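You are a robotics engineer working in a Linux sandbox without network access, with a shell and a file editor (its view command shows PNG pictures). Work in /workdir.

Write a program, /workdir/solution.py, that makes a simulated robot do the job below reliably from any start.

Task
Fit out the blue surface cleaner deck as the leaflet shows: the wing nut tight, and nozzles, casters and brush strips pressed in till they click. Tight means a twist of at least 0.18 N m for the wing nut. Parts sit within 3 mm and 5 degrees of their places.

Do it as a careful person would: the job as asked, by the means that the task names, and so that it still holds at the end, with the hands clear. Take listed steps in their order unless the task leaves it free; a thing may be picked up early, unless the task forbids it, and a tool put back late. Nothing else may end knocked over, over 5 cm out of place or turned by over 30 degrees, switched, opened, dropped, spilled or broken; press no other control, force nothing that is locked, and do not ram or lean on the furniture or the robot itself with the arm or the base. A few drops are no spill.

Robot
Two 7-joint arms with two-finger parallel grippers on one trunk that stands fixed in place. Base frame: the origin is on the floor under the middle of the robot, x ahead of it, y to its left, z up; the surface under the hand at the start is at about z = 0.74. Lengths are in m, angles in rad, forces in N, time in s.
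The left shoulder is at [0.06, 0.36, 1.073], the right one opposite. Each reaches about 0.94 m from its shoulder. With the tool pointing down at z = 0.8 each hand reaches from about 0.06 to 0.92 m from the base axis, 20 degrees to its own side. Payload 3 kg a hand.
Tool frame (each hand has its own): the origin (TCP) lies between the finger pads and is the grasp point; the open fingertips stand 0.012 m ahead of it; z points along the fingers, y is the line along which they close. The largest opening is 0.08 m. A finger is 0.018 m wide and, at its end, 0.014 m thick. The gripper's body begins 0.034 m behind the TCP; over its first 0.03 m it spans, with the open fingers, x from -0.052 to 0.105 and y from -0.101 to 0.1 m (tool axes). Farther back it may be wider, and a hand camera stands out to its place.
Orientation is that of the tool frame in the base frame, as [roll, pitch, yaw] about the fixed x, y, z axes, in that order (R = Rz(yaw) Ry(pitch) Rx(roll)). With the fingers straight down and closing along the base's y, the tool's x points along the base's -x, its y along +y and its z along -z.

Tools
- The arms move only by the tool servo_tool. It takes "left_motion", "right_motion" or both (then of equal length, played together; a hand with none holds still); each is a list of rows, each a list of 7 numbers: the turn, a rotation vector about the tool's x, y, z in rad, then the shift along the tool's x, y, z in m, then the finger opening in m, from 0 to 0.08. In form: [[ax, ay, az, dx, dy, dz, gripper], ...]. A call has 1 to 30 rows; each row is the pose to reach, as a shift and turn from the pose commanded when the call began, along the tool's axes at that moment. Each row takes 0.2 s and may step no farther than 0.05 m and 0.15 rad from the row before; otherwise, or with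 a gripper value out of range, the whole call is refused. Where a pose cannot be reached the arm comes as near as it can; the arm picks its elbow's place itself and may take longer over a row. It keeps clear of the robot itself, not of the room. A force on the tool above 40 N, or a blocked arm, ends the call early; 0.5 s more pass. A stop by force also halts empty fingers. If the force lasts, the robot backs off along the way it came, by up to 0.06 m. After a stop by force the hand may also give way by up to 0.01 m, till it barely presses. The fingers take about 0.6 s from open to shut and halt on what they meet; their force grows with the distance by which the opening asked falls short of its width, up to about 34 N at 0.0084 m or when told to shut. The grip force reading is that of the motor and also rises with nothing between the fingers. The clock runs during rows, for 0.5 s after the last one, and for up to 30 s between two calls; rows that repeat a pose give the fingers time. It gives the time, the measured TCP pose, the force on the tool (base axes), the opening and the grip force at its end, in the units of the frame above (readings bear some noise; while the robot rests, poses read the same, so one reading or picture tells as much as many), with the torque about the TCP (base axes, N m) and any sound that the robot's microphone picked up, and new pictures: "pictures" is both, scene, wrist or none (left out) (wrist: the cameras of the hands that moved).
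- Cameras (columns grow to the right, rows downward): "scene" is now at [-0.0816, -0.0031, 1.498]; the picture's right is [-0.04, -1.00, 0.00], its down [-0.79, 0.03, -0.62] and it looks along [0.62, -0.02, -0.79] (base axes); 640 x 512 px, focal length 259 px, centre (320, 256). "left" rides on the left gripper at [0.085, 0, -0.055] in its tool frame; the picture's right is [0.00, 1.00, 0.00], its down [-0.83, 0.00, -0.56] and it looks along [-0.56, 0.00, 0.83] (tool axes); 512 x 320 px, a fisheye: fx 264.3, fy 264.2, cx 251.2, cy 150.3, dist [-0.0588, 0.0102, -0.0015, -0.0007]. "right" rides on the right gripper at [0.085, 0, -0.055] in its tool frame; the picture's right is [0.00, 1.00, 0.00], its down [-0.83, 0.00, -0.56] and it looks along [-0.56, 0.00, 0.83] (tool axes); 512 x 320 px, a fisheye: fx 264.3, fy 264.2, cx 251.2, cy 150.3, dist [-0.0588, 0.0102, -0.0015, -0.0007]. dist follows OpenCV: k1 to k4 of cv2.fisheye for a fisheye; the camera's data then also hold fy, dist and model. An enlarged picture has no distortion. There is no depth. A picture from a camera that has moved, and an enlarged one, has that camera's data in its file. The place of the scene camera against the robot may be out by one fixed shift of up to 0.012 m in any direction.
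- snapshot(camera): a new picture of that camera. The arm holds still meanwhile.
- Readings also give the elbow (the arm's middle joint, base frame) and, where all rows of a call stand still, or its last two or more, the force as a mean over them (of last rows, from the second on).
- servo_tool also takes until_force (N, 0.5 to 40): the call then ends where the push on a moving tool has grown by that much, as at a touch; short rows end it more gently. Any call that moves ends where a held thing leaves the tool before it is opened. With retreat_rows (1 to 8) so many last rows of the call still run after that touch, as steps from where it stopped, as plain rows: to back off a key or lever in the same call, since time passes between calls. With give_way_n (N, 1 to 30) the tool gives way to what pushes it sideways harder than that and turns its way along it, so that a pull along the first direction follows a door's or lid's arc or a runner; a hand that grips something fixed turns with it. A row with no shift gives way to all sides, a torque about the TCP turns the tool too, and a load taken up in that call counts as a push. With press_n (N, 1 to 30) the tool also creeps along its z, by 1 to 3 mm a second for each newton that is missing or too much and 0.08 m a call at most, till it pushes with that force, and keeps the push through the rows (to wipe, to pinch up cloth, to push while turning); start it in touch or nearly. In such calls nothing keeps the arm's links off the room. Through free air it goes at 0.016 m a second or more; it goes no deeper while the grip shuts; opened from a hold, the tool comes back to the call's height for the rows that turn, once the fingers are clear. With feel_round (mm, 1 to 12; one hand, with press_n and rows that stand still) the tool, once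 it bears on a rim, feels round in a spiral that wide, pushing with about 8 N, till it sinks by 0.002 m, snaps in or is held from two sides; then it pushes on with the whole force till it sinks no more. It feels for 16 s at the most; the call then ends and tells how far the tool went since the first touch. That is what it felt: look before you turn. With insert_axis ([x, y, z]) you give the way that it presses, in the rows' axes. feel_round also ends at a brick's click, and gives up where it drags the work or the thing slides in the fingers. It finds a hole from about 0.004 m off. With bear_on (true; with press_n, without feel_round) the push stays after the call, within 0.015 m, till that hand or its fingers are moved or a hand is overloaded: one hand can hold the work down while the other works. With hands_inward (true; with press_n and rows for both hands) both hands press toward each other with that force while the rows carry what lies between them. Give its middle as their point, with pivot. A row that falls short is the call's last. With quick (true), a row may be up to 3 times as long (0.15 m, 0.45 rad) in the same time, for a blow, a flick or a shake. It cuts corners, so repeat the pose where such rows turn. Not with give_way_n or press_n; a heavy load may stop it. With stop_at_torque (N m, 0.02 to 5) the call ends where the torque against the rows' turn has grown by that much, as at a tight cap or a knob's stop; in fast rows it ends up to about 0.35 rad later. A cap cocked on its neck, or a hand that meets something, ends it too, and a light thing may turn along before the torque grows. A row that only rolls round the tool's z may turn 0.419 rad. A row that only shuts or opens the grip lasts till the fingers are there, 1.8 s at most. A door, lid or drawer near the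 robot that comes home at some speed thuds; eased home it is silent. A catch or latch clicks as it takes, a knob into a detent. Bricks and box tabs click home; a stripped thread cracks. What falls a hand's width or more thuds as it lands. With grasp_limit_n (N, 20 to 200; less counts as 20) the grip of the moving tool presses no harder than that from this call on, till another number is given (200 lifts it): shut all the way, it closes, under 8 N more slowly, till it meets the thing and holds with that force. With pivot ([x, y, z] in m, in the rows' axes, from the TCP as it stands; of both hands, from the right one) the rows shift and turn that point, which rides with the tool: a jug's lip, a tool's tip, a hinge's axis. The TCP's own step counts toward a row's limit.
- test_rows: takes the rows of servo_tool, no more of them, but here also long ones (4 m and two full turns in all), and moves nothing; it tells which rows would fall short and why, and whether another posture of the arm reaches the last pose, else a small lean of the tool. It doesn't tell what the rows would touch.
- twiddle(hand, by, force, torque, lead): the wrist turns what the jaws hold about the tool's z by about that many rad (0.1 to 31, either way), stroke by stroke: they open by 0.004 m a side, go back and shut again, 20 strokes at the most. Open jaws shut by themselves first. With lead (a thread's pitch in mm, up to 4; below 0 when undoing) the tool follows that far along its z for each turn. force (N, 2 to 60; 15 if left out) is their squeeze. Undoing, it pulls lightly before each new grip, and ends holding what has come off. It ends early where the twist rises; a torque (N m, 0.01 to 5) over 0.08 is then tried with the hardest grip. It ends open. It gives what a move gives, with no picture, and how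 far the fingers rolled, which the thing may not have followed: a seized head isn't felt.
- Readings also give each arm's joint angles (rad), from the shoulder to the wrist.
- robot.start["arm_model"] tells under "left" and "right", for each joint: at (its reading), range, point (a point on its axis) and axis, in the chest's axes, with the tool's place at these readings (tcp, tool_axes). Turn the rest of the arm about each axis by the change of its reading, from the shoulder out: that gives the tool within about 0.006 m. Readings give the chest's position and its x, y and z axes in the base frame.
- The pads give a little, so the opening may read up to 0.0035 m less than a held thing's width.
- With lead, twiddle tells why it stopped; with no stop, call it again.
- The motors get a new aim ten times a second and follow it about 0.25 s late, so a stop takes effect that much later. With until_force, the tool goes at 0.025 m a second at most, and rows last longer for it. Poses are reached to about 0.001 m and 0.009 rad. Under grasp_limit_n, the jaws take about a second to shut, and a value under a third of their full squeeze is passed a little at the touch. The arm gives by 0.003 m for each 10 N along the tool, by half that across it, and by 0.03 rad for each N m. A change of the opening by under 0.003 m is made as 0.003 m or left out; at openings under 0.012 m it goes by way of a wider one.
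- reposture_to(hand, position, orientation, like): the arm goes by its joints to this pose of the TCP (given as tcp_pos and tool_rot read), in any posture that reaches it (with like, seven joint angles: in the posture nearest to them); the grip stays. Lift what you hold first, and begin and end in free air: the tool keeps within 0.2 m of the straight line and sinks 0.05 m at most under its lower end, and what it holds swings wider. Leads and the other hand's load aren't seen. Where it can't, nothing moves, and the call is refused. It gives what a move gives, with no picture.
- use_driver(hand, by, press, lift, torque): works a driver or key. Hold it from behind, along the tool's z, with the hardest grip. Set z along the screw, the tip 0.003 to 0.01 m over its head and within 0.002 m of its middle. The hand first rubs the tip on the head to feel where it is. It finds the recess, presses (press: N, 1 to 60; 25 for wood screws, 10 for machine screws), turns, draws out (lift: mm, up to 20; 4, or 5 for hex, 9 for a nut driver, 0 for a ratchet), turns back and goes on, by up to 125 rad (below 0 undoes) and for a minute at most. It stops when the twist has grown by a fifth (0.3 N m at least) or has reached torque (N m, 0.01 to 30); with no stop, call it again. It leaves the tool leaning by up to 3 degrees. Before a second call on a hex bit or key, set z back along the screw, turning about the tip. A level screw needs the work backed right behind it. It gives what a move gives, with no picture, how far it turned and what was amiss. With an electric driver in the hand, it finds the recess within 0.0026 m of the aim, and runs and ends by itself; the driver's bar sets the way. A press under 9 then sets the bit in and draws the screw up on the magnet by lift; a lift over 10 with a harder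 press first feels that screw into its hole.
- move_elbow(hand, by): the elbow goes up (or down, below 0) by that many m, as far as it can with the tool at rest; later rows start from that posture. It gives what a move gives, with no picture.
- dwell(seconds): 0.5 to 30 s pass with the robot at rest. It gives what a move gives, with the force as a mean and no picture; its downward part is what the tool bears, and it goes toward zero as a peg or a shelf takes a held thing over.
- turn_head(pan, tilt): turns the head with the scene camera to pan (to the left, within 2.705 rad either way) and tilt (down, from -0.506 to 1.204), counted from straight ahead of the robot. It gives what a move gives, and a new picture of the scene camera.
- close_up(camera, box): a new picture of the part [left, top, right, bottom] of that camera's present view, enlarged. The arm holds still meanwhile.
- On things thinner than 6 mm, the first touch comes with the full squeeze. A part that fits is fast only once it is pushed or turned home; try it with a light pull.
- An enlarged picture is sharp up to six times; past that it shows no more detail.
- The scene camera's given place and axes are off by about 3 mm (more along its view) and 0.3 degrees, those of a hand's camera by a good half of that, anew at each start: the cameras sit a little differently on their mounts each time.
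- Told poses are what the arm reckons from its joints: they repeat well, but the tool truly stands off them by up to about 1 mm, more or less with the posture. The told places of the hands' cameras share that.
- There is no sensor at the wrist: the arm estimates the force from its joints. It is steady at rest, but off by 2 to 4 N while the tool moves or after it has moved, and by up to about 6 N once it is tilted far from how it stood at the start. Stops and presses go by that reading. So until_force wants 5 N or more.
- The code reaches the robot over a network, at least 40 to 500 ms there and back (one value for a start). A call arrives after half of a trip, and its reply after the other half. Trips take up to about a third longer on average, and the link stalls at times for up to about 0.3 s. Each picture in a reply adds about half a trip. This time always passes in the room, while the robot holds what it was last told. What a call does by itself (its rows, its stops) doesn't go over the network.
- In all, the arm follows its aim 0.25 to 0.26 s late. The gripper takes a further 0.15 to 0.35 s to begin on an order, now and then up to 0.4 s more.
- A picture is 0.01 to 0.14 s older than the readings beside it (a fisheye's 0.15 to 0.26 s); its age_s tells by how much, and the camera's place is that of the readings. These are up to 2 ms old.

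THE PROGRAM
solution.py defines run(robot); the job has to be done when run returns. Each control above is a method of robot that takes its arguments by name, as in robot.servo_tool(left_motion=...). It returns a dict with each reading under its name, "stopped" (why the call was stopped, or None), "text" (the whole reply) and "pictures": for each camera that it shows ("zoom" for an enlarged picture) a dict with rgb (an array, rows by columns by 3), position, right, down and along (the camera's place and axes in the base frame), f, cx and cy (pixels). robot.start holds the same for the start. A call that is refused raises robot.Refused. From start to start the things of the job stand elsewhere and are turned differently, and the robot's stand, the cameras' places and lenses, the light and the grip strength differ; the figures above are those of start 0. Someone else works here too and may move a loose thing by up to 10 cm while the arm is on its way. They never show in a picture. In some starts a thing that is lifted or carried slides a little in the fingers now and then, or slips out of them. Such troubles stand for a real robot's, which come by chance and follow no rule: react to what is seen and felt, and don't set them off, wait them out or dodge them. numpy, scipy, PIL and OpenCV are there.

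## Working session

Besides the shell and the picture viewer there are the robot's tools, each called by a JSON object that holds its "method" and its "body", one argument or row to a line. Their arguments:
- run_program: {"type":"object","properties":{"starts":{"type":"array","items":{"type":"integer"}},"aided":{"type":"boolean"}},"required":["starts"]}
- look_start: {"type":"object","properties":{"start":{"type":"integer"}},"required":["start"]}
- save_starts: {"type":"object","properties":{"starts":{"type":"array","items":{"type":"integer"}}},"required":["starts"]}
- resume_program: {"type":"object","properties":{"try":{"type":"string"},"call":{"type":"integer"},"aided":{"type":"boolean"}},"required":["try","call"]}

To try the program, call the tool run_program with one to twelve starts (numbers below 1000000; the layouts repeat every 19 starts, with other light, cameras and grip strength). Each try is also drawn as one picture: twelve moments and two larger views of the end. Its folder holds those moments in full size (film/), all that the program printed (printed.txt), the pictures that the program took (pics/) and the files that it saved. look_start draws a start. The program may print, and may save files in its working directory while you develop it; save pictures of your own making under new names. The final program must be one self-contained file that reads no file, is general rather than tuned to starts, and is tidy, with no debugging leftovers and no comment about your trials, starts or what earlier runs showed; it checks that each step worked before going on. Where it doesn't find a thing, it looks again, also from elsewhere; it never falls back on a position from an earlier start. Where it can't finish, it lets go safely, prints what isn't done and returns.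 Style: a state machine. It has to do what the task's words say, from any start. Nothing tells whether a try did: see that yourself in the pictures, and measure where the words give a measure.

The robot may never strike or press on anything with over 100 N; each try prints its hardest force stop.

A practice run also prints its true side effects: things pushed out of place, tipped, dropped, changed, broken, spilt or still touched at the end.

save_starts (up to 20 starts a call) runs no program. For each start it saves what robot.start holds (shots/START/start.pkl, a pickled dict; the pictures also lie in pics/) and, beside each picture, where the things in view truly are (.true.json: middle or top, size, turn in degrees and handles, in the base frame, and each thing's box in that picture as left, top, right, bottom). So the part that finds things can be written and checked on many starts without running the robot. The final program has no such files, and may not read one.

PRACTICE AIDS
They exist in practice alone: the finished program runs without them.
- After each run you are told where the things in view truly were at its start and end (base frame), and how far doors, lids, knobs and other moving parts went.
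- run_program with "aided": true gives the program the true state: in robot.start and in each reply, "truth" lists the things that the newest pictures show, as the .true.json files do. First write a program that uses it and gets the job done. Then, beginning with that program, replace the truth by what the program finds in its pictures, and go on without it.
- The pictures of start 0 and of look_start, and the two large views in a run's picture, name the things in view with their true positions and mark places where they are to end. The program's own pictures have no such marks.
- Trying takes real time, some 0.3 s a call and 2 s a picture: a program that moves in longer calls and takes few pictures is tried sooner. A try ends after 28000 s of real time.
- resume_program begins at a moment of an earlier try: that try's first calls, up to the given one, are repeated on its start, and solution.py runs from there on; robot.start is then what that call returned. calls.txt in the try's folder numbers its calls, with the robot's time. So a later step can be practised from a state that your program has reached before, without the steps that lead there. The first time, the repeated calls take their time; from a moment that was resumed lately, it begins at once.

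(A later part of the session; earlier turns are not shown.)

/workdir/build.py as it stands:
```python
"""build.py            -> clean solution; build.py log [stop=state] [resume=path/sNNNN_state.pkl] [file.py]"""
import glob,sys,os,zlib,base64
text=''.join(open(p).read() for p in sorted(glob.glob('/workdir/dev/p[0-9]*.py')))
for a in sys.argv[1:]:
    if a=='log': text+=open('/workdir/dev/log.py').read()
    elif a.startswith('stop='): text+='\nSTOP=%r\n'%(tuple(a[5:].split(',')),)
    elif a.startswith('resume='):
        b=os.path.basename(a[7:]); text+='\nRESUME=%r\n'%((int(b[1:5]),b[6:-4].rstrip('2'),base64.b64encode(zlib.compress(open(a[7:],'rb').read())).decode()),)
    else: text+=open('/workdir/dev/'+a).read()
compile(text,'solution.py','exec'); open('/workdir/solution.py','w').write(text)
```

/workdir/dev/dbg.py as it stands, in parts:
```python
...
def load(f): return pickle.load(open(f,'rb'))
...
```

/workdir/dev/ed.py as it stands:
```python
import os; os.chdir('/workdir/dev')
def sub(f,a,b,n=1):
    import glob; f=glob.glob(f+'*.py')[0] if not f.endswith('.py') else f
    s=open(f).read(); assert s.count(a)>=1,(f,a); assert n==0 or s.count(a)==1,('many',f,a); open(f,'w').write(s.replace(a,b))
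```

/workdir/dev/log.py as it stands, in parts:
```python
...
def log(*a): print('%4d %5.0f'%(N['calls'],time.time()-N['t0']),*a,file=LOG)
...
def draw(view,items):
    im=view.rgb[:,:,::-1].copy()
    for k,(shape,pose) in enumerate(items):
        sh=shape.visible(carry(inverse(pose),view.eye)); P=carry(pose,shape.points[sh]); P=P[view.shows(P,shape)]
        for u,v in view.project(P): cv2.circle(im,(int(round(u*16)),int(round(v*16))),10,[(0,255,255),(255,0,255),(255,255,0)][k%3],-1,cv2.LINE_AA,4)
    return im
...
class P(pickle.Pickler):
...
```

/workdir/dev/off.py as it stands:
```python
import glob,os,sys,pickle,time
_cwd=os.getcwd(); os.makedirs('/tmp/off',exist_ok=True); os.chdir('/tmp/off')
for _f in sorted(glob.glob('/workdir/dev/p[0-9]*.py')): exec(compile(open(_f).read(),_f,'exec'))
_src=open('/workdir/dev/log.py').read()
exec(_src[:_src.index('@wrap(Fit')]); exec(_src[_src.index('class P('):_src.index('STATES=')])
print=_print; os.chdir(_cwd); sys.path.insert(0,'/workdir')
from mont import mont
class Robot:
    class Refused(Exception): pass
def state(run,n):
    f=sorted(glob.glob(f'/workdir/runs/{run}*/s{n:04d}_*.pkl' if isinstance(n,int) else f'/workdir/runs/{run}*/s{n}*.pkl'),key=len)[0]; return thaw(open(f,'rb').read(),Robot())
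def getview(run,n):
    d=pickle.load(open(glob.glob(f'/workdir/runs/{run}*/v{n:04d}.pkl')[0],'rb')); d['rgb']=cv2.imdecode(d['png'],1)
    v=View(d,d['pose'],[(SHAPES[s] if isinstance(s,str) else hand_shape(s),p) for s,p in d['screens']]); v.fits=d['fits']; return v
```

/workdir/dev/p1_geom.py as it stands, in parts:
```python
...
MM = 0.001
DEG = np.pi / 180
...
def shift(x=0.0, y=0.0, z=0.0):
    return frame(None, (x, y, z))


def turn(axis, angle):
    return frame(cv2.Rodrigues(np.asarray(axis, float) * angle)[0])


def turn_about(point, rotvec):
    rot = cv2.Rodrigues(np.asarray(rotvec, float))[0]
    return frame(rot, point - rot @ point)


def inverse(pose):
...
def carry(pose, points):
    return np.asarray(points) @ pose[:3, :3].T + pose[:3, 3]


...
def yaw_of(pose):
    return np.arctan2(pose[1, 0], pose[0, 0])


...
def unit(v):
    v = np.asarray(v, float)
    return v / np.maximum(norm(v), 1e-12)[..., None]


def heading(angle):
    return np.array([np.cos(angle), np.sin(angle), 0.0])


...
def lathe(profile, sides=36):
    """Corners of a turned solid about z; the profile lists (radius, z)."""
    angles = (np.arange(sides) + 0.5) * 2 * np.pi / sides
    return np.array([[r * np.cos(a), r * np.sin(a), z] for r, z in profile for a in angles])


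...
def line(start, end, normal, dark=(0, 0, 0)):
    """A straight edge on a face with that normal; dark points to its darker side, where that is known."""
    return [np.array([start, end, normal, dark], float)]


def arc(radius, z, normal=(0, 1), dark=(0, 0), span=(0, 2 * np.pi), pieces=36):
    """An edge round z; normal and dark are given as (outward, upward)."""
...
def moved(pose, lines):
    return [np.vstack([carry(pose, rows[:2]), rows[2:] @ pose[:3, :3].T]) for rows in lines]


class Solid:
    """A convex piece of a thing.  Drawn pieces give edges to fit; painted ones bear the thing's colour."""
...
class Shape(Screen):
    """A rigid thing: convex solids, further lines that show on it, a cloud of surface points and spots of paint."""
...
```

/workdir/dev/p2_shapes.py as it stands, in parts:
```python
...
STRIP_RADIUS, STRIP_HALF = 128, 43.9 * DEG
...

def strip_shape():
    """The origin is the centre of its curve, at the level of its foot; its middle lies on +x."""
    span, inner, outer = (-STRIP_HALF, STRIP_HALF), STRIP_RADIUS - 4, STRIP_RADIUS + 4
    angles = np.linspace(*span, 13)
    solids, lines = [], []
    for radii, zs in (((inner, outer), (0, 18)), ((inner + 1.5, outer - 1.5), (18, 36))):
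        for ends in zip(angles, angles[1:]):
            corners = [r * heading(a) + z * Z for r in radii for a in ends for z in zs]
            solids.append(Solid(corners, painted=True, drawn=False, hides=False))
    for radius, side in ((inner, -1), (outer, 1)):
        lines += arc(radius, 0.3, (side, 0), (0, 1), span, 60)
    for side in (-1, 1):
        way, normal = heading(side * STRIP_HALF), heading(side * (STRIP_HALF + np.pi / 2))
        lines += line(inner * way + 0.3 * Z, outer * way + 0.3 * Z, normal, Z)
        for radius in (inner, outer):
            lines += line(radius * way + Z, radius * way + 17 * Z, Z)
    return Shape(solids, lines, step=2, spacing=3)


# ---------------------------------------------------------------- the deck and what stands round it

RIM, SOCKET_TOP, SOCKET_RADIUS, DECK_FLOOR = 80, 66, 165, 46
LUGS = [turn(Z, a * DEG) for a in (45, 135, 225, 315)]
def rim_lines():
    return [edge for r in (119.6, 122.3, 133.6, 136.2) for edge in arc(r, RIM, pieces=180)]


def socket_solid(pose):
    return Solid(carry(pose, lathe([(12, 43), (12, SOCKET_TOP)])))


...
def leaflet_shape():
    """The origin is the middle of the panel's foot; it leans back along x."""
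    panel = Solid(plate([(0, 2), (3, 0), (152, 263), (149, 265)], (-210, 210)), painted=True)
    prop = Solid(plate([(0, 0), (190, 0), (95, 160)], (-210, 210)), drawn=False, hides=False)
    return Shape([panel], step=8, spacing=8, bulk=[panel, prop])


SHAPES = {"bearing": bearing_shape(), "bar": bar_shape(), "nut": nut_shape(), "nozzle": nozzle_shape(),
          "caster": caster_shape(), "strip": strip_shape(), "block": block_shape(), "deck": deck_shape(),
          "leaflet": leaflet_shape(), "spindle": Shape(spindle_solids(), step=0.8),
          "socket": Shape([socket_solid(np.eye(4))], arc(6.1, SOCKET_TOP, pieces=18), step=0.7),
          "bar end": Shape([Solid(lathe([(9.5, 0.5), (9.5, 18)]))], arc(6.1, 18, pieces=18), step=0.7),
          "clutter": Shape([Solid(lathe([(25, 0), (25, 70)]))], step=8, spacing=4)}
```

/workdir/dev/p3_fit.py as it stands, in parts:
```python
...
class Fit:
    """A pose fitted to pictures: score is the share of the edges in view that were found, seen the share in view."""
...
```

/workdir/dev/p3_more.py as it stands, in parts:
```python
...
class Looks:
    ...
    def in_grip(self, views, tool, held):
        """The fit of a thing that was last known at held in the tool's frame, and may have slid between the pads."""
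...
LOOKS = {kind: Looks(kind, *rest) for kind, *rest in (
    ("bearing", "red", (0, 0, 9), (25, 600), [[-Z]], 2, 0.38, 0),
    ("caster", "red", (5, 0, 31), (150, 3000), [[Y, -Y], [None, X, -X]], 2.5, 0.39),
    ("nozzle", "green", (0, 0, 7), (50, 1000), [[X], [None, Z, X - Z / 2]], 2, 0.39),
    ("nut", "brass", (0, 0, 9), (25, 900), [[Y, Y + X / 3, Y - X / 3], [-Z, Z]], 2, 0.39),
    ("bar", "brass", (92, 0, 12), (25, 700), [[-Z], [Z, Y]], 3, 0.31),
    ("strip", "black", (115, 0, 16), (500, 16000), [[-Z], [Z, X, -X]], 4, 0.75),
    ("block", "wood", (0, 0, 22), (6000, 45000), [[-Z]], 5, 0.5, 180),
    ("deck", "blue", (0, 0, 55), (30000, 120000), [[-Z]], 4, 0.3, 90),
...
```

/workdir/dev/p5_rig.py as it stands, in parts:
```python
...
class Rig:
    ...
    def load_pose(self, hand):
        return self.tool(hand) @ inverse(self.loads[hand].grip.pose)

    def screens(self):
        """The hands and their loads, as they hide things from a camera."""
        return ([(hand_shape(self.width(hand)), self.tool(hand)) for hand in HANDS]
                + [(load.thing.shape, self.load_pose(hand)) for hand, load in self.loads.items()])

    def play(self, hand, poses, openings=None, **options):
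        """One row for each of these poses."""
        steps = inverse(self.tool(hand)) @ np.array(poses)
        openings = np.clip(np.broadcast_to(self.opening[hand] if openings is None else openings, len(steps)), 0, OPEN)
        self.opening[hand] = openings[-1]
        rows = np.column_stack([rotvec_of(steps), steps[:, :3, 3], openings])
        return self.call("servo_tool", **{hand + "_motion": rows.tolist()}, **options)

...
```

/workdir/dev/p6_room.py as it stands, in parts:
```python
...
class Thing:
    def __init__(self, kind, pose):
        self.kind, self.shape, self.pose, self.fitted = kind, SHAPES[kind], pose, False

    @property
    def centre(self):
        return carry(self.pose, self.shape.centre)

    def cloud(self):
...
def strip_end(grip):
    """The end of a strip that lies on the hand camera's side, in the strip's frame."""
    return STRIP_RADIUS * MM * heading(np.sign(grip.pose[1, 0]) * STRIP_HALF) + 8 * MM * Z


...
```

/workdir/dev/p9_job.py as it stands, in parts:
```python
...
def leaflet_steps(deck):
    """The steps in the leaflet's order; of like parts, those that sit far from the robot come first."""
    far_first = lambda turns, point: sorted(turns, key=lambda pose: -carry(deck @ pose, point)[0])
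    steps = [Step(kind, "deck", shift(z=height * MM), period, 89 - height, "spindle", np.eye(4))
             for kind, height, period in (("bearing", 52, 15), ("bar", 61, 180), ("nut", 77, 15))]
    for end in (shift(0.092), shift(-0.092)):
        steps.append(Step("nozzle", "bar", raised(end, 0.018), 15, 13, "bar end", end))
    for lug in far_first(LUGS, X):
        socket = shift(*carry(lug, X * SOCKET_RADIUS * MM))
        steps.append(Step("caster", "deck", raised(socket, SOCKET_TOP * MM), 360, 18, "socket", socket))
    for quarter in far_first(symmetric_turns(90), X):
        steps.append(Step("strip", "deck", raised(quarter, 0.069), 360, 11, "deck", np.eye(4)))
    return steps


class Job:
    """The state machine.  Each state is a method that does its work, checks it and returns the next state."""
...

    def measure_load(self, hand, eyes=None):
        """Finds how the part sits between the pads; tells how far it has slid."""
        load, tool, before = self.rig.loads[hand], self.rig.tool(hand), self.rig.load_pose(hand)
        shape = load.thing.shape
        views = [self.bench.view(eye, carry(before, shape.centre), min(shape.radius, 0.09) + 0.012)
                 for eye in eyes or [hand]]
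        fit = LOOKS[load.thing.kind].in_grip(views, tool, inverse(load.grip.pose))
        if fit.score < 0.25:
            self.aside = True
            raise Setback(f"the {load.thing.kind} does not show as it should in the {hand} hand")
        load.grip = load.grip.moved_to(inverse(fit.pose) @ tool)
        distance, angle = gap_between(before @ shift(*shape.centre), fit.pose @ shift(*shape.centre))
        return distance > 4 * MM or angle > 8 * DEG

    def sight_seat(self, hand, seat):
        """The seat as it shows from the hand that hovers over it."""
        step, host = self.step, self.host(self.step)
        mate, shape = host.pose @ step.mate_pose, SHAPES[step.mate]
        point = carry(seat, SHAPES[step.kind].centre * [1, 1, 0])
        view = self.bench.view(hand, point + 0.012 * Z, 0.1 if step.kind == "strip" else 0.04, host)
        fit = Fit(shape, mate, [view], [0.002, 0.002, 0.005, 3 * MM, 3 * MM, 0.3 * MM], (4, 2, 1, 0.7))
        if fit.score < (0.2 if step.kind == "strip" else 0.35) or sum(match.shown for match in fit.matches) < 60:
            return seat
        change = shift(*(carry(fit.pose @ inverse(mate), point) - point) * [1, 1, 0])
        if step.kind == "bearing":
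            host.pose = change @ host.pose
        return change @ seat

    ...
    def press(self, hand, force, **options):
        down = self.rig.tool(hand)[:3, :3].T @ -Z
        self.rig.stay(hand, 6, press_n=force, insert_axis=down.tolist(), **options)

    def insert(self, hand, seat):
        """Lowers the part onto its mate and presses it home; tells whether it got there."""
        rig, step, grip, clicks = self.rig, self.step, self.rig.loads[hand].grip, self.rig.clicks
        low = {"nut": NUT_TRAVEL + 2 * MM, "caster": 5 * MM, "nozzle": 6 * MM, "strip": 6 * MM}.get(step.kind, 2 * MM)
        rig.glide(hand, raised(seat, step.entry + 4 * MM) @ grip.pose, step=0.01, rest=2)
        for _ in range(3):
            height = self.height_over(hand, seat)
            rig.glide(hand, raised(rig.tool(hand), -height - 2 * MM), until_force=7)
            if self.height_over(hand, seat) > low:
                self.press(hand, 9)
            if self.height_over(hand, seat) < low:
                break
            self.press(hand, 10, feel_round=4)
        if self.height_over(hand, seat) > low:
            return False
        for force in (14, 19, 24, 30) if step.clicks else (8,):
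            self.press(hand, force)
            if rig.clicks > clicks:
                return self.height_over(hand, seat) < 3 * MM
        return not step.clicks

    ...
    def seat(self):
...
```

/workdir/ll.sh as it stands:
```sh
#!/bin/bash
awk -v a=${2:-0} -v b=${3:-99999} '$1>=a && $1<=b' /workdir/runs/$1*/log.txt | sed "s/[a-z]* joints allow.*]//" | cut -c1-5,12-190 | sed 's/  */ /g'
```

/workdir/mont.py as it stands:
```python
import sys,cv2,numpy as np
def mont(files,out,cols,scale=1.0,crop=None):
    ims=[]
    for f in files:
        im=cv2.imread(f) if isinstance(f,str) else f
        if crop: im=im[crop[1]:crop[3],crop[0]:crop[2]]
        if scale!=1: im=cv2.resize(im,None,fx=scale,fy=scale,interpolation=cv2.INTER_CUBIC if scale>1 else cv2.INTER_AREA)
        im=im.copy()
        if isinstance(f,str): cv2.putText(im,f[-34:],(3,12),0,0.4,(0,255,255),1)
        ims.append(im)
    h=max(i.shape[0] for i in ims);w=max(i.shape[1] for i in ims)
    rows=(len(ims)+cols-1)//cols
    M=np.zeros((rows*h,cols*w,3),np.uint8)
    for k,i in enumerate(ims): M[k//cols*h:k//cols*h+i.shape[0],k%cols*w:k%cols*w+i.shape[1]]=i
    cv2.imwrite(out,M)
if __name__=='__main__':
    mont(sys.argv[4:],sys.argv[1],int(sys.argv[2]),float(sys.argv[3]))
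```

```bash
cd /workdir/dev; python - <<'E'
from ed import *
s=open('p2_shapes.py').read()
a=s.index('def strip_shape'); b=s.index('# ---------------------------------------------------------------- the deck')
s=s[:a]+'''def strip_solids(hides):
    """A strip's origin is the centre of its curve, at the level of its foot; its middle lies on +x."""
    angles = np.linspace(-STRIP_HALF, STRIP_HALF, 13)
    return [Solid([(STRIP_RADIUS + r) * heading(a) + z * Z for r in radii for a in ends for z in zs], True, False, hides)
            for radii, zs in (((-3.7, 4), (0, 15.6)), ((-2.5, 2.5), (15.6, 36))) for ends in zip(angles, angles[1:])]


def strip_shape():
    """The edges that show from afar, against the bench."""
    inner, outer, lines = STRIP_RADIUS - 4, STRIP_RADIUS + 4, []
    for radius, side in ((inner, -1), (outer, 1)):
        lines += arc(radius, 0.3, (side, 0), (0, 1), (-STRIP_HALF, STRIP_HALF), 60)
    for side in (-1, 1):
        way, normal = heading(side * STRIP_HALF), heading(side * (STRIP_HALF + np.pi / 2))
        lines += line(inner * way + 0.3 * Z, outer * way + 0.3 * Z, normal, Z)
        for radius in (inner, outer):
            lines += line(radius * way + Z, radius * way + 17 * Z, Z)
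    return Shape(strip_solids(False), lines, step=2, spacing=3)


def backing_shape():
    """The edges of a strip's backing, as they show from close by."""
    lines = []
    for side, end in itertools.product((-1, 1), (-1, 1)):
        way, normal = heading(end * STRIP_HALF), heading(end * (STRIP_HALF + np.pi / 2))
        radius, z = STRIP_RADIUS + 4 * side, 7.8 + 7.8 * end
        lines += arc(radius, z, (side, 0), span=(-STRIP_HALF, STRIP_HALF), pieces=60)
        lines += line(radius * way, radius * way + 15.6 * Z, unit(normal + side * way)) * 3
        lines += line(radius * way + 15.6 * Z, STRIP_RADIUS * way + 15.6 * Z, Z) * 3
        lines += line(radius * way, STRIP_RADIUS * way, normal) * 3
    return Shape(strip_solids(True), lines, step=1.5, spacing=3)


'''+s[b:]
open('p2_shapes.py','w').write(s)
sub('p2','''def socket_solid(pose):''','''def groove_shape():
    """The rim with its groove, which ribs divide into one quarter for each strip."""
    ribs = [edge for lug in LUGS for side in (-1, 1)
            for edge in moved(lug, line((123.6, 1.5 * side, RIM - 2), (132.2, 1.5 * side, RIM - 2), Z, side * Y))]
    return Shape([Solid(lathe([(136, 42), (136, DECK_FLOOR)]), drawn=False)], rim_lines() + ribs * 6, step=2)


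def socket_solid(pose):''')
sub('p2','''"leaflet": leaflet_shape(), "spindle"''','''"leaflet": leaflet_shape(), "backing": backing_shape(), "groove": groove_shape(),
          "spindle"''')
sub('p3_fit','''    ("block", "wood"''','''    ("backing", "black", (115, 0, 16), (500, 16000), [], 2.5, 0.4),
    ("block", "wood"''') if '("block", "wood"' in open('p3_fit.py').read() else sub('p3_more','''    ("block", "wood"''','''    ("backing", "black", (115, 0, 16), (500, 16000), [], 2.5, 0.4),
    ("block", "wood"''')
E
cd ..; ls runs/033_start1/v0[67]*.pkl | tr '\n' ' ' | sed 's/runs.033_start1.//g'; cat > /tmp/a.py <<'E'
exec(open('/workdir/dev/off.py').read())
j=state('033_start1','0578_seat'); D=j.bench.deck.pose
ims=[]
for n in (585,596,599,636,647,650,701,712):
    v=getview('033_start1',n-1); P,T=pickle.load(open(f'/workdir/runs/033_start1/ih{n:04d}.pkl','rb'))
    t=time.time(); f=LOOKS['backing'].in_grip([v],T,inverse(T)@P)
    d=inverse(P)@f.pose; e=STRIP_RADIUS*MM*heading(STRIP_HALF)
    g=Fit(SHAPES['groove'],D,[v],[.002,.002,.02,3*MM,3*MM,.3*MM],(3,2,1,.7)); dd=inverse(D)@g.pose
    print(n,'%.2f %.2f'%(f.score,f.seen),[((carry(d,STRIP_RADIUS*MM*heading(a))-STRIP_RADIUS*MM*heading(a))/MM).round(1) for a in (STRIP_HALF,12*DEG,-STRIP_HALF)],'%.1fs'%(time.time()-t),'| %.2f'%g.score,(dd[:2,3]/MM).round(1),(yaw_of(dd)/DEG).round(2))
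    ims.append(draw(v,[(SHAPES['backing'],f.pose),(SHAPES['groove'],g.pose)]))
mont(ims[:1]+ims[1:2]+ims[3:5]+ims[6:],'/workdir/v/a.png',3,1)
E
python /tmp/a.py
```

```text
v0600.pkl v0621.pkl v0622.pkl v0626.pkl v0635.pkl v0636.pkl v0637.pkl v0646.pkl v0647.pkl v0649.pkl v0650.pkl v0651.pkl v0659.pkl v0660.pkl v0662.pkl v0663.pkl v0664.pkl v0686.pkl v0687.pkl v0691.pkl v0700.pkl v0701.pkl v0702.pkl v0711.pkl v0712.pkl v0714.pkl v0715.pkl v0716.pkl v0725.pkl v0726.pkl v0728.pkl v0729.pkl v0730.pkl v0752.pkl v0753.pkl v0757.pkl v0766.pkl v0767.pkl v0768.pkl 585 0.69 0.54 [array([1.4, 1.1, 1.5]), array([0.6, 0.6, 1. ]), array([-1. ,  1.1, -1.2])] 0.1s | 0.46 [ 0.  -0.5] -0.06
596 0.76 0.56 [array([0.7, 1.7, 5.8]), array([0.4, 1.7, 2.1]), array([-0.3,  2.1, -5.3])] 0.1s | 0.47 [-0.2 -0.4] 0.09
599 0.74 0.55 [array([1.3, 1.4, 5.8]), array([0.6, 1.1, 2.4]), array([-0.7,  1.7, -4.9])] 0.1s | 0.46 [-0.  -0.5] -0.01
636 0.80 0.55 [array([ 0.7, -0.7, -2.5]), array([ 0.8, -0.6,  0.7]), array([ 1.1, -0.7,  2.4])] 0.1s | 0.47 [-0.7  0.1] 0.06
647 0.64 0.32 [array([0.2, 0. , 0.2]), array([ 0. , -0. ,  0.5]), array([-0.2,  0. ,  0.7])] 0.1s | 0.30 [-0.7 -0.7] -0.02
650 0.78 0.54 [array([ 0.9, -0.6, -1.1]), array([ 0.7, -0.6,  1.3]), array([ 0.6, -0.6,  1.9])] 0.1s | 0.42 [-0.1 -0.4] 0.04
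701 0.68 0.56 [array([-0.1,  1.3,  2.5]), array([0.1, 1.4, 1.1]), array([ 0.4,  1.4, -1.9])] 0.1s | 0.33 [0.3 0.4] 0.09
712 0.65 0.56 [array([-0.2,  2. ,  6.7]), array([-0. ,  2.2,  2.4]), array([ 0.2,  2.4, -5.3])] 0.1s | 0.31 [-0.7 -0.7] -0.07
```

View /workdir/v/a.png

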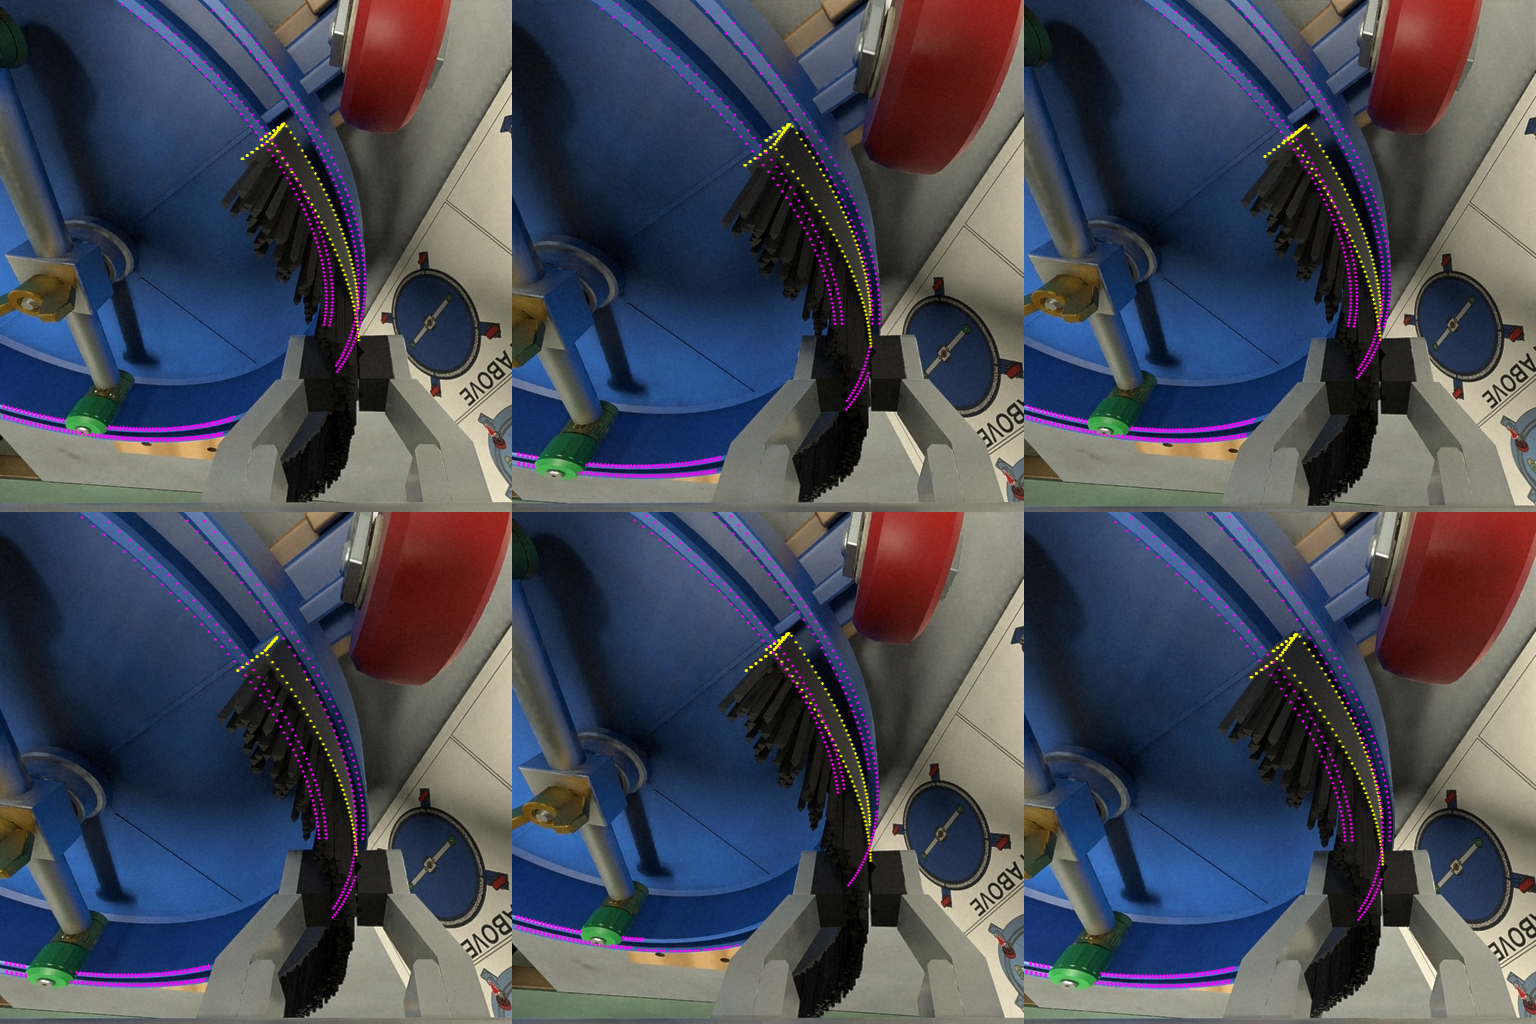

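```bash
cd /workdir/dev; python - <<'E'
from ed import *
sub('p6','''        self.kind, self.shape, self.pose, self.fitted = kind, SHAPES[kind], pose, False
''','''        self.kind, self.shape, self.pose, self.fitted = kind, SHAPES[kind], pose, False

    @property
    def close_looks(self):
        return LOOKS["backing" if self.kind == "strip" else self.kind]
''')
sub('p5','''[(load.thing.shape, self.load_pose(hand)) for hand, load in self.loads.items()])''','''[(load.thing.close_looks.shape, self.load_pose(hand)) for hand, load in self.loads.items()])''')
sub('p9','''        views = [self.bench.view(eye, carry(before, shape.centre), min(shape.radius, 0.09) + 0.012)
                 for eye in eyes or [hand]]
        fit = LOOKS[load.thing.kind].in_grip(views, tool, inverse(load.grip.pose))
''','''        views = [self.bench.view(eye, carry(before, shape.centre), min(shape.radius, 0.09) + 0.012)
                 if load.thing.kind != "strip" or eye != hand else self.strip_view(hand) for eye in eyes or [hand]]
        fit = load.thing.close_looks.in_grip(views, tool, inverse(load.grip.pose))
''')
sub('p9','''    def measure_load(self''','''    def strip_view(self, hand, *but):
        """A view of a strip in the hand, from the fingers to its end on the camera's side."""
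        end = carry(self.rig.load_pose(hand), strip_end(self.rig.loads[hand].grip))
        return self.bench.view(hand, 0.6 * end + 0.4 * self.rig.tool(hand)[:3, 3], 0.06, *but)

    def measure_load(self''')
sub('p9','''        point = carry(seat, SHAPES[step.kind].centre * [1, 1, 0])
        view = self.bench.view(hand, point + 0.012 * Z, 0.1 if step.kind == "strip" else 0.04, host)
        fit = Fit(shape, mate, [view], [0.002, 0.002, 0.005, 3 * MM, 3 * MM, 0.3 * MM], (4, 2, 1, 0.7))
        if fit.score < (0.2 if step.kind == "strip" else 0.35) or sum(match.shown for match in fit.matches) < 60:
            return seat
''','''        if step.kind == "strip":
            fit = Fit(shape, mate, [self.strip_view(hand, host)], [0.002, 0.002, 0.02, 3 * MM, 3 * MM, 0.3 * MM], (3, 2, 1, 0.7))
            change = fit.pose @ inverse(mate) @ seat
            return shift(*change[:2, 3], seat[2, 3]) @ turn(Z, yaw_of(change)) if fit.score > 0.2 else seat
        point = carry(seat, SHAPES[step.kind].centre * [1, 1, 0])
        view = self.bench.view(hand, point + 0.012 * Z, 0.04, host)
        fit = Fit(shape, mate, [view], [0.002, 0.002, 0.005, 3 * MM, 3 * MM, 0.3 * MM], (4, 2, 1, 0.7))
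        if fit.score < 0.35 or sum(match.shown for match in fit.matches) < 60:
            return seat
''')
sub('p9','''360, 11, "deck", np.eye(4)))''','''360, 11, "groove", np.eye(4)))''')
sub('p9','''"strip": 6 * MM}''','''"strip": 2.5 * MM}''')
sub('p9','''            self.press(hand, 10, feel_round=4)
''','''            if step.kind == "strip":
                self.rub_along(hand, seat)
            else:
                self.press(hand, 10, feel_round=4)
''')
sub('p9','''    def insert(self''','''    def rub_along(self, hand, seat):
        """Rubs a strip to and fro along its groove, so that an end that lies on a rib drops in."""
        tool, down = self.rig.tool(hand), self.rig.tool(hand)[:3, :3].T @ -Z
        angles = 3 / STRIP_RADIUS * np.sin(np.linspace(0, 2 * np.pi, 28))
        self.rig.play(hand, [turn_about(seat[:3, 3], angle * Z) @ tool for angle in angles], press_n=7, insert_axis=down.tolist())

    def insert(self''')
E
cat > x_strip.py <<'E'
OFF=[0,2.5,0,-2.5]
_ss=Job.sight_seat
def _s2(s,hand,seat):
    r=_ss(s,hand,seat); k=sum(1 for x in s.steps if x.kind=='strip' and x.thing)
    log('nominal',carry(r,SHAPES['strip'].centre).round(4),yaw_of(r)/DEG)
    return r@turn(Z,(OFF[k] if s.setbacks==0 else 0)/128)
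Job.sight_seat=_s2
E
cd ..; python - <<'E'
exec(open('/workdir/dev/off.py').read())
j=state('032_start1','0570_choose')
for s in j.steps:
    if s.kind=='strip': s.mate='groove'
P(open('/tmp/s0570_choose.pkl','wb')).dump(j)
E
python build.py log resume=/tmp/s0570_choose.pkl x_strip.py
```

```text
(no output)
```

{"method": "resume_program", "body": {
  "try": "032_start1",
  "call": 570
}}

```text
start 1: the program ran to its end; ended at 1787 s after 271 calls; force stops 0; side effects: none; picture: runs/034_start1/film.png
truly, at the start (base frame, m): ball bearing middle [0.356, -0.334, 0.744], turned -69.0 degrees; spray bar middle [0.552, -0.438, 0.749], turned -160.0 degrees; wing nut middle [0.324, -0.455, 0.747], turned 77.0 degrees; cleaner nozzle middle [0.415, -0.423, 0.75], turned -177.0 degrees; cleaner nozzle middle [0.291, -0.288, 0.75], turned -30.0 degrees; stem caster middle [0.671, -0.199, 0.753], turned -35.0 degrees; stem caster middle [0.732, -0.295, 0.753], turned 112.0 degrees; stem caster middle [0.382, -0.189, 0.753], turned 91.0 degrees; stem caster middle [0.27, -0.182, 0.753], turned 23.0 degrees; brush strip middle [0.398, 0.415, 0.758], turned 1.0 degrees; brush strip middle [0.469, 0.21, 0.758], turned 176.0 degrees; brush strip middle [0.46, 0.288, 0.758], turned 0.0 degrees; brush strip middle [0.46, 0.338, 0.758], turned 0.0 degrees; leaflet middle [0.749, 0.08, 0.873], turned -99.0 degrees; cleaner deck middle [0.465, -0.02, 0.79], turned -90.0 degrees; parts block middle [0.495, -0.275, 0.751], turned -90.0 degrees
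truly, at the end (base frame, m): ball bearing middle [0.465, -0.02, 0.796], turned 111.0 degrees; spray bar middle [0.465, -0.02, 0.81], turned -90.0 degrees; wing nut middle [0.465, -0.02, 0.827], turned 17.0 degrees; cleaner nozzle middle [0.465, 0.072, 0.82], turned 158.0 degrees; cleaner nozzle middle [0.465, -0.112, 0.82], turned -97.0 degrees; stem caster middle [0.348, -0.142, 0.82], turned -90.0 degrees; stem caster middle [0.582, -0.142, 0.82], turned -90.0 degrees; stem caster middle [0.348, 0.093, 0.82], turned -90.0 degrees; stem caster middle [0.583, 0.093, 0.82], turned -90.0 degrees; brush strip middle [0.355, -0.02, 0.827], turned 90.0 degrees; brush strip middle [0.465, 0.091, 0.827], turned 0.0 degrees; brush strip middle [0.465, -0.13, 0.827], turned 180.0 degrees; brush strip middle [0.576, -0.02, 0.827], turned -91.0 degrees; pressure knob middle [0.49, 0.68, 0.825], turned -90.0 degrees; new piston middle [0.43, 0.515, 0.772], turned -90.0 degrees; piston collar middle [0.43, 0.515, 0.747], turned -90.0 degrees
strip fitted
seat: the strip did not go home
strip fitted
seat: the strip did not go home
strip fitted
pick: the strip lies otherwise than it seemed
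seat: the strip did not go home
hand_over: the strip has slid in the fingers
hand_over: the right hand did not get hold of the strip
seat: the strip did not go home
strip fitted
a nut no longer shows in its place
all parts are fitted
```

```bash
cd /workdir; ./ll.sh 034_start1 583 680 | cut -c1-160 | grep -v -E "repos|view|aim"
```

```text
 583 servo l dt 1.7 [0.592, 0.0068, 0.8621] F [1.4, 0.8, -3.1] Tz -0.01 w 0.0076 j7 -0.754 
 584 in hand [-0. 0.1 -0.7] [-1.5 -1. -0.2]
 585 seat moved [-0.5 0.4 0. ]
 585 nominal [ 0.576 -0.02 0.827] -0.17105080049429686
 586 servo l dt 2.9 [0.5904, 0.0058, 0.8469] F [0.2, 0.5, -2.0] Tz -0.16 w 0.0076 j7 -0.757 
 586 over 14.6 [-0.2 -0.2] [ 0.3 -0.2 -0.1]
 587 servo l {'until_force': 7} dt 1.9 [0.5913, 0.0055, 0.8357] F [1.4, 0.6, -0.6] Tz 0.03 w 0.0078 j7 -0.768 stopped in row 2 (left hand): the force on the too
 587 over 3.8 [ 0.7 -1.1] [-0.6 -0.1 0. ]
 588 servo l {'press_n': 9} dt 2.2 [0.5922, 0.005, 0.8344] F [-1.1, 2.6, 8.1] Tz -0.04 w 0.0078 j7 -0.777 
 588 over 2.7 [ 1.5 -1.5] [-0.9 0.3 -0.1]
 589 servo l {'press_n': 7} dt 6.5 [0.5908, 0.006, 0.8331] F [-2.5, 3.8, 5.0] Tz -0.17 w 0.0076 j7 -0.756 
 589 over 0.8 [ 0.3 -0.1] [ 0. -0.5 -0.1]
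 590 servo l {'until_force': 7} dt 1.4 [0.5907, 0.0062, 0.8335] F [-1.2, 1.7, 0.7] Tz -0.09 w 0.0076 j7 -0.754 stopped in row 2 (left hand): the force on the to
 590 over 1.2 [ 0.2 -0.1] [ 0.1 -0.3 0. ]
 590 over 1.2 [ 0.2 -0.1] [ 0.1 -0.3 0. ]
 590 over 1.2 [ 0.2 -0.1] [ 0.1 -0.3 0. ]
 591 servo l {'press_n': 14} dt 2.1 [0.5907, 0.0066, 0.8323] F [-7.6, 5.8, 13.6] Tz 0.02 w 0.0078 j7 -0.75 heard: snap
 591 over -0.0 [ 0.5 -0. ] [-0.1 -0.9 0.1]
 592 servo l dt 2.3 [0.5906, 0.0066, 0.8323] F [0.3, 1.7, -1.8] Tz 0.01 w 0.0176 j7 -0.749 
 593 servo l dt 1.7 [0.5923, 0.006, 0.8699] F [0.3, 1.0, -1.3] Tz -0.17 w 0.0176 j7 -0.754 
 594 servo l dt 1.6 [0.5909, 0.0057, 0.8775] F [0.5, 1.9, -2.7] Tz -0.22 w 0.0176 j7 -0.749 
 595 ## strip fitted
 595 == next_step
 595 == choose
 595 == pick strip left tilt 0 cost 0.1 at [0.643, 0.353, 0.764] spot [125.0, -27.0, 16.0] w 8 
 596 servo l dt 6.8 [0.5916, 0.006, 0.9803] F [0.8, 0.2, -0.3] Tz -0.07 w 0.0176 j7 -0.754 
 599 servo l dt 1.9 [0.643, 0.3525, 0.8238] F [1.0, 2.0, -1.2] Tz -0.07 w 0.0176 j7 1.482 
 600 servo l dt 1.6 [0.6429, 0.3525, 0.8238] F [1.1, 2.0, -1.2] Tz -0.07 w 0.08 j7 1.482 
 602 servo l dt 2.6 [0.6414, 0.3555, 0.7865] F [0.8, 0.8, -1.1] Tz -0.12 w 0.0244 j7 1.438 
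 603 servo l {'until_force': 10} dt 2.0 [0.6418, 0.3552, 0.7638] F [0.3, 0.1, -1.1] Tz -0.13 w 0.0244 j7 1.407 
 604 servo l dt 1.5 [0.6418, 0.3552, 0.7637] F [0.3, 0.0, -1.1] Tz -0.12 w 0.0078 j7 1.407 
 604 - strip [0.616 0.372 0.758]
 605 servo l dt 2.1 [0.6413, 0.3554, 0.8239] F [0.1, 0.4, -2.9] Tz -0.04 w 0.0078 j7 1.468 
 605 == route
 605 == seat strip left tilt 0 cost 0.0 at [0.439, -0.146, 0.833] spot [125.0, -27.0, 16.0] w 8 
 606 servo l dt 3.4 [0.641, 0.3557, 0.98] F [1.6, 0.3, -2.4] Tz -0.08 w 0.0078 j7 1.672 
 608 servo l dt 1.7 [0.4379, -0.1468, 0.8622] F [1.3, 1.5, -1.0] Tz -0.14 w 0.0078 j7 0.967 
 609 in hand [ 0.5 -0.2 -1.3] [ 0.4 0.3 -0.2]
 610 seat moved [-0.2 -0.1 0. ]
 610 nominal [ 0.465 -0.131 0.827] -90.10070460520623
 611 servo l dt 3.0 [0.4422, -0.1458, 0.846] F [1.1, 1.2, -1.6] Tz -0.08 w 0.0078 j7 0.997 
 611 over 15.0 [-0.2 1.3] [ 0.1 -0.1 -0.2]
 612 servo l {'until_force': 7} dt 1.8 [0.4413, -0.147, 0.8354] F [-0.9, 1.1, 1.4] Tz -0.13 w 0.0078 j7 1.019 stopped in row 2 (left hand): the force on the too
 612 over 4.8 [0.8 0.4] [ 0.8 0.2 -0.1]
 613 servo l {'press_n': 9} dt 2.1 [0.4416, -0.1473, 0.8345] F [-2.6, 2.4, 8.0] Tz -0.06 w 0.0078 j7 1.026 
 613 over 4.2 [0.9 0.5] [1.1 0.6 0. ]
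 614 servo l {'press_n': 7} dt 6.5 [0.4403, -0.1463, 0.8324] F [-5.1, 5.8, 7.3] Tz -0.11 w 0.0078 j7 1.014 
 614 over 1.6 [ 0.2 -0.7] [ 0.5 0.1 -0.1]
 615 servo l {'until_force': 7} dt 1.5 [0.4401, -0.146, 0.8331] F [-0.3, 1.6, 1.2] Tz -0.2 w 0.0078 j7 1.009 stopped in row 2 (left hand): the force on the tool
 615 over 2.2 [-0.2 -1.3] [0.2 0.1 0. ]
 615 over 2.2 [-0.2 -1.3] [0.2 0.1 0. ]
 615 over 2.2 [-0.2 -1.3] [0.2 0.1 0. ]
 616 servo l {'press_n': 14} dt 2.0 [0.4403, -0.1461, 0.8325] F [-2.4, 5.1, 12.9] Tz -0.14 w 0.0078 j7 1.012 
 617 servo l {'press_n': 19} dt 2.2 [0.4403, -0.1461, 0.8324] F [-4.0, 7.6, 19.1] Tz -0.15 w 0.0078 j7 1.012 
 618 servo l {'press_n': 24} dt 2.1 [0.4403, -0.1461, 0.8324] F [-4.9, 9.3, 23.5] Tz -0.16 w 0.0078 j7 1.011 
 619 servo l {'press_n': 30} dt 2.1 [0.4403, -0.1461, 0.8324] F [-6.5, 11.7, 29.8] Tz -0.17 w 0.0078 j7 1.011 
 619 over 1.5 [ 0.1 -0.7] [ 0.4 -0.2 -0.1]
 620 servo l {'until_force': 15} dt 2.1 [0.4405, -0.1466, 0.8427] F [1.9, 1.1, -1.3] Tz 0.0 w 0.0078 j7 1.005 
 620 ## seat: the strip did not go home
 620 == recover
 621 in hand [ 0.7 -0.1 -0.1] [-0. 0.2 0.2]
 621 == route
 621 == lay_down
 622 servo l dt 6.7 [0.4402, -0.1464, 0.98] F [1.2, 0.7, -2.2] Tz -0.13 w 0.0078 j7 0.904 
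 626 servo l dt 2.2 [0.4434, 0.3295, 0.8124] F [0.9, 0.3, -1.4] Tz -0.11 w 0.0078 j7 -2.646 
 627 servo l dt 1.2 [0.4435, 0.3308, 0.7768] F [1.3, 1.2, -2.4] Tz -0.09 w 0.0078 j7 -2.505 
 628 servo l {'until_force': 6} dt 1.9 [0.4436, 0.3298, 0.7633] F [2.1, 0.6, -0.8] Tz -0.09 w 0.0078 j7 -2.452 stopped in row 2 (left hand): the force on the to
 629 servo l dt 1.5 [0.4437, 0.3299, 0.7634] F [2.2, 0.8, -1.3] Tz -0.08 w 0.0176 j7 -2.452 
 630 servo l dt 1.9 [0.4443, 0.3307, 0.8236] F [0.7, 0.4, -2.6] Tz -0.15 w 0.0176 j7 -2.716 
 630 - strip [0.418 0.316 0.759]
 631 servo l dt 2.9 [0.4446, 0.331, 0.9801] F [1.0, 1.5, -2.1] Tz -0.14 w 0.0176 j7 -2.775 
 634 servo l dt 1.8 [0.437, 0.2807, 0.9762] F [1.2, 1.2, -0.3] Tz -0.04 w 0.0176 j7 -0.576 
 635 servo l dt 2.2 [0.4369, 0.2809, 0.9764] F [0.6, 0.3, -0.4] Tz -0.08 w 0.08 j7 -0.576 
 637 + strip [0.419 0.315 0.758] yaw 88 z [-0. 0. 1.]
 637 == choose
 637 == pick strip left tilt 0 cost 0.5 at [0.446, 0.329, 0.764] spot [125.0, -27.0, 16.0] w 8 
 638 servo l dt 12.0 [0.4598, 0.2418, 1.0425] F [-0.5, 1.2, -0.5] Tz 0.02 w 0.08 j7 -0.576 
 641 servo l dt 2.1 [0.445, 0.3287, 0.8242] F [1.0, 0.5, -0.6] Tz -0.18 w 0.08 j7 -2.672 
 643 servo l dt 2.6 [0.4441, 0.3291, 0.7858] F [0.9, -0.2, -1.8] Tz -0.02 w 0.0237 j7 -2.515 
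 644 servo l {'until_force': 10} dt 2.0 [0.4432, 0.3281, 0.7644] F [1.0, 1.6, -1.8] Tz -0.02 w 0.0237 j7 -2.431 
 645 servo l dt 1.5 [0.4431, 0.3282, 0.7643] F [1.7, 0.9, -2.3] Tz -0.07 w 0.0078 j7 -2.449 
 645 - strip [0.416 0.315 0.758]
 646 servo l dt 2.1 [0.4432, 0.3279, 0.8239] F [-0.4, 1.3, -2.2] Tz -0.19 w 0.0078 j7 -2.709 
 646 == route
 646 == seat strip left tilt 0 cost 0.0 at [0.439, -0.145, 0.833] spot [125.0, -27.0, 16.0] w 8 
 647 servo l dt 3.4 [0.4425, 0.3285, 0.9808] F [1.1, 0.9, -1.7] Tz -0.24 w 0.0078 j7 -2.789 
 651 servo l dt 1.7 [0.4399, -0.1456, 0.8617] F [1.1, 1.2, -1.3] Tz -0.06 w 0.0078 j7 0.977 
 652 in hand [ 0. 0.2 -1.1] [0.5 0.1 0.5]
 653 seat moved [ 0.1 -0.2 0. ]
 653 nominal [ 0.465 -0.131 0.827] -90.30371133209171
 654 servo l dt 2.9 [0.4385, -0.1459, 0.8474] F [1.7, -1.2, -1.4] Tz -0.11 w 0.0078 j7 0.988 
 654 over 15.3 [ 0.4 -0.5] [-0.2 -0.4 -0. ]
 655 servo l {'until_force': 7} dt 1.6 [0.4388, -0.1458, 0.8404] F [-0.1, -1.0, -0.8] Tz 0.04 w 0.0078 j7 0.993 stopped in row 1 (left hand): the force on the t
 655 over 8.4 [ 0.2 -0.2] [-0.2 -0.2 -0. ]
 656 servo l {'press_n': 9} dt 2.1 [0.4393, -0.1465, 0.838] F [-0.8, 2.3, 7.7] Tz 0.0 w 0.0078 j7 0.993 
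 656 over 6.0 [0.8 0.3] [-0.1 0. -0. ]
 657 servo l {'press_n': 7} dt 6.5 [0.4403, -0.1458, 0.8332] F [2.3, 2.3, 7.7] Tz -0.1 w 0.0078 j7 0.997 
 657 over 1.3 [0.3 1.8] [ 0.3 -0.5 -0.1]
 658 servo l {'until_force': 7} dt 1.5 [0.4406, -0.1457, 0.8334] F [0.8, 1.7, 0.0] Tz -0.1 w 0.0078 j7 0.997 stopped in row 2 (left hand): the force on the tool
 658 over 1.5 [0.2 1.8] [ 0.3 -0.5 -0. ]
 658 over 1.5 [0.2 1.8] [ 0.3 -0.5 -0. ]
 658 over 1.5 [0.2 1.8] [ 0.3 -0.5 -0. ]
 659 servo l {'press_n': 14} dt 2.1 [0.4403, -0.1453, 0.8322] F [-3.1, 7.0, 13.3] Tz -0.03 w 0.0078 j7 1.0 heard: snap
 659 over 0.3 [-0.2 1.3] [ 0.4 -0.7 0.1]
 660 servo l dt 2.3 [0.4403, -0.1453, 0.8323] F [1.4, 1.5, -2.0] Tz -0.15 w 0.0176 j7 0.998 
 661 servo l dt 1.7 [0.4397, -0.1462, 0.8698] F [0.9, -0.4, -2.7] Tz -0.04 w 0.0176 j7 0.972 
 662 servo l dt 1.4 [0.4399, -0.1449, 0.8774] F [0.8, 0.2, -1.8] Tz -0.08 w 0.0176 j7 0.965 
 663 ## strip fitted
 663 == next_step
 663 == choose
 663 == pick strip right tilt 0 cost 1.9 at [0.414, 0.209, 0.764] spot [117.0, -52.0, 16.0] w 8 
 664 servo l dt 5.3 [0.4396, -0.1459, 0.9804] F [-0.2, 0.4, -1.8] Tz -0.14 w 0.0176 j7 0.89 
 667 servo l dt 1.3 [0.3007, 0.6799, 1.0802] F [0.3, 1.8, -1.6] Tz 0.0 w 0.0176 j7 -0.918 
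 670 servo r dt 1.9 [0.4139, 0.2087, 0.8241] F [0.4, -0.7, 1.6] Tz 0.02 w 0.046 j7 1.543 
 671 servo r dt 1.5 [0.414, 0.2087, 0.8243] F [0.4, -0.7, 1.7] Tz 0.03 w 0.0798 j7 1.543 
 673 servo r dt 2.5 [0.4172, 0.2063, 0.7868] F [0.6, 0.1, 1.6] Tz 0.07 w 0.0241 j7 1.525 
 674 servo r {'until_force': 10} dt 2.0 [0.4179, 0.2069, 0.764] F [1.0, -0.7, 1.2] Tz 0.08 w 0.0241 j7 1.525 
 675 servo r dt 1.6 [0.418, 0.2068, 0.764] F [0.9, -0.8, 1.2] Tz 0.05 w 0.0076 j7 1.525 
 675 - strip [0.47 0.209 0.758]
 676 servo r dt 2.1 [0.4177, 0.2069, 0.8241] F [1.2, -0.3, 0.6] Tz 0.07 w 0.0076 j7 1.522 
 676 == route
 676 == seat strip right tilt 0 cost 1.5 at [0.518, 0.097, 0.833] spot [117.0, -52.0, 16.0] w 8 
 677 servo r dt 3.3 [0.4181, 0.2068, 0.9808] F [0.8, -0.6, 1.0] Tz -0.02 w 0.0076 j7 1.517 
```

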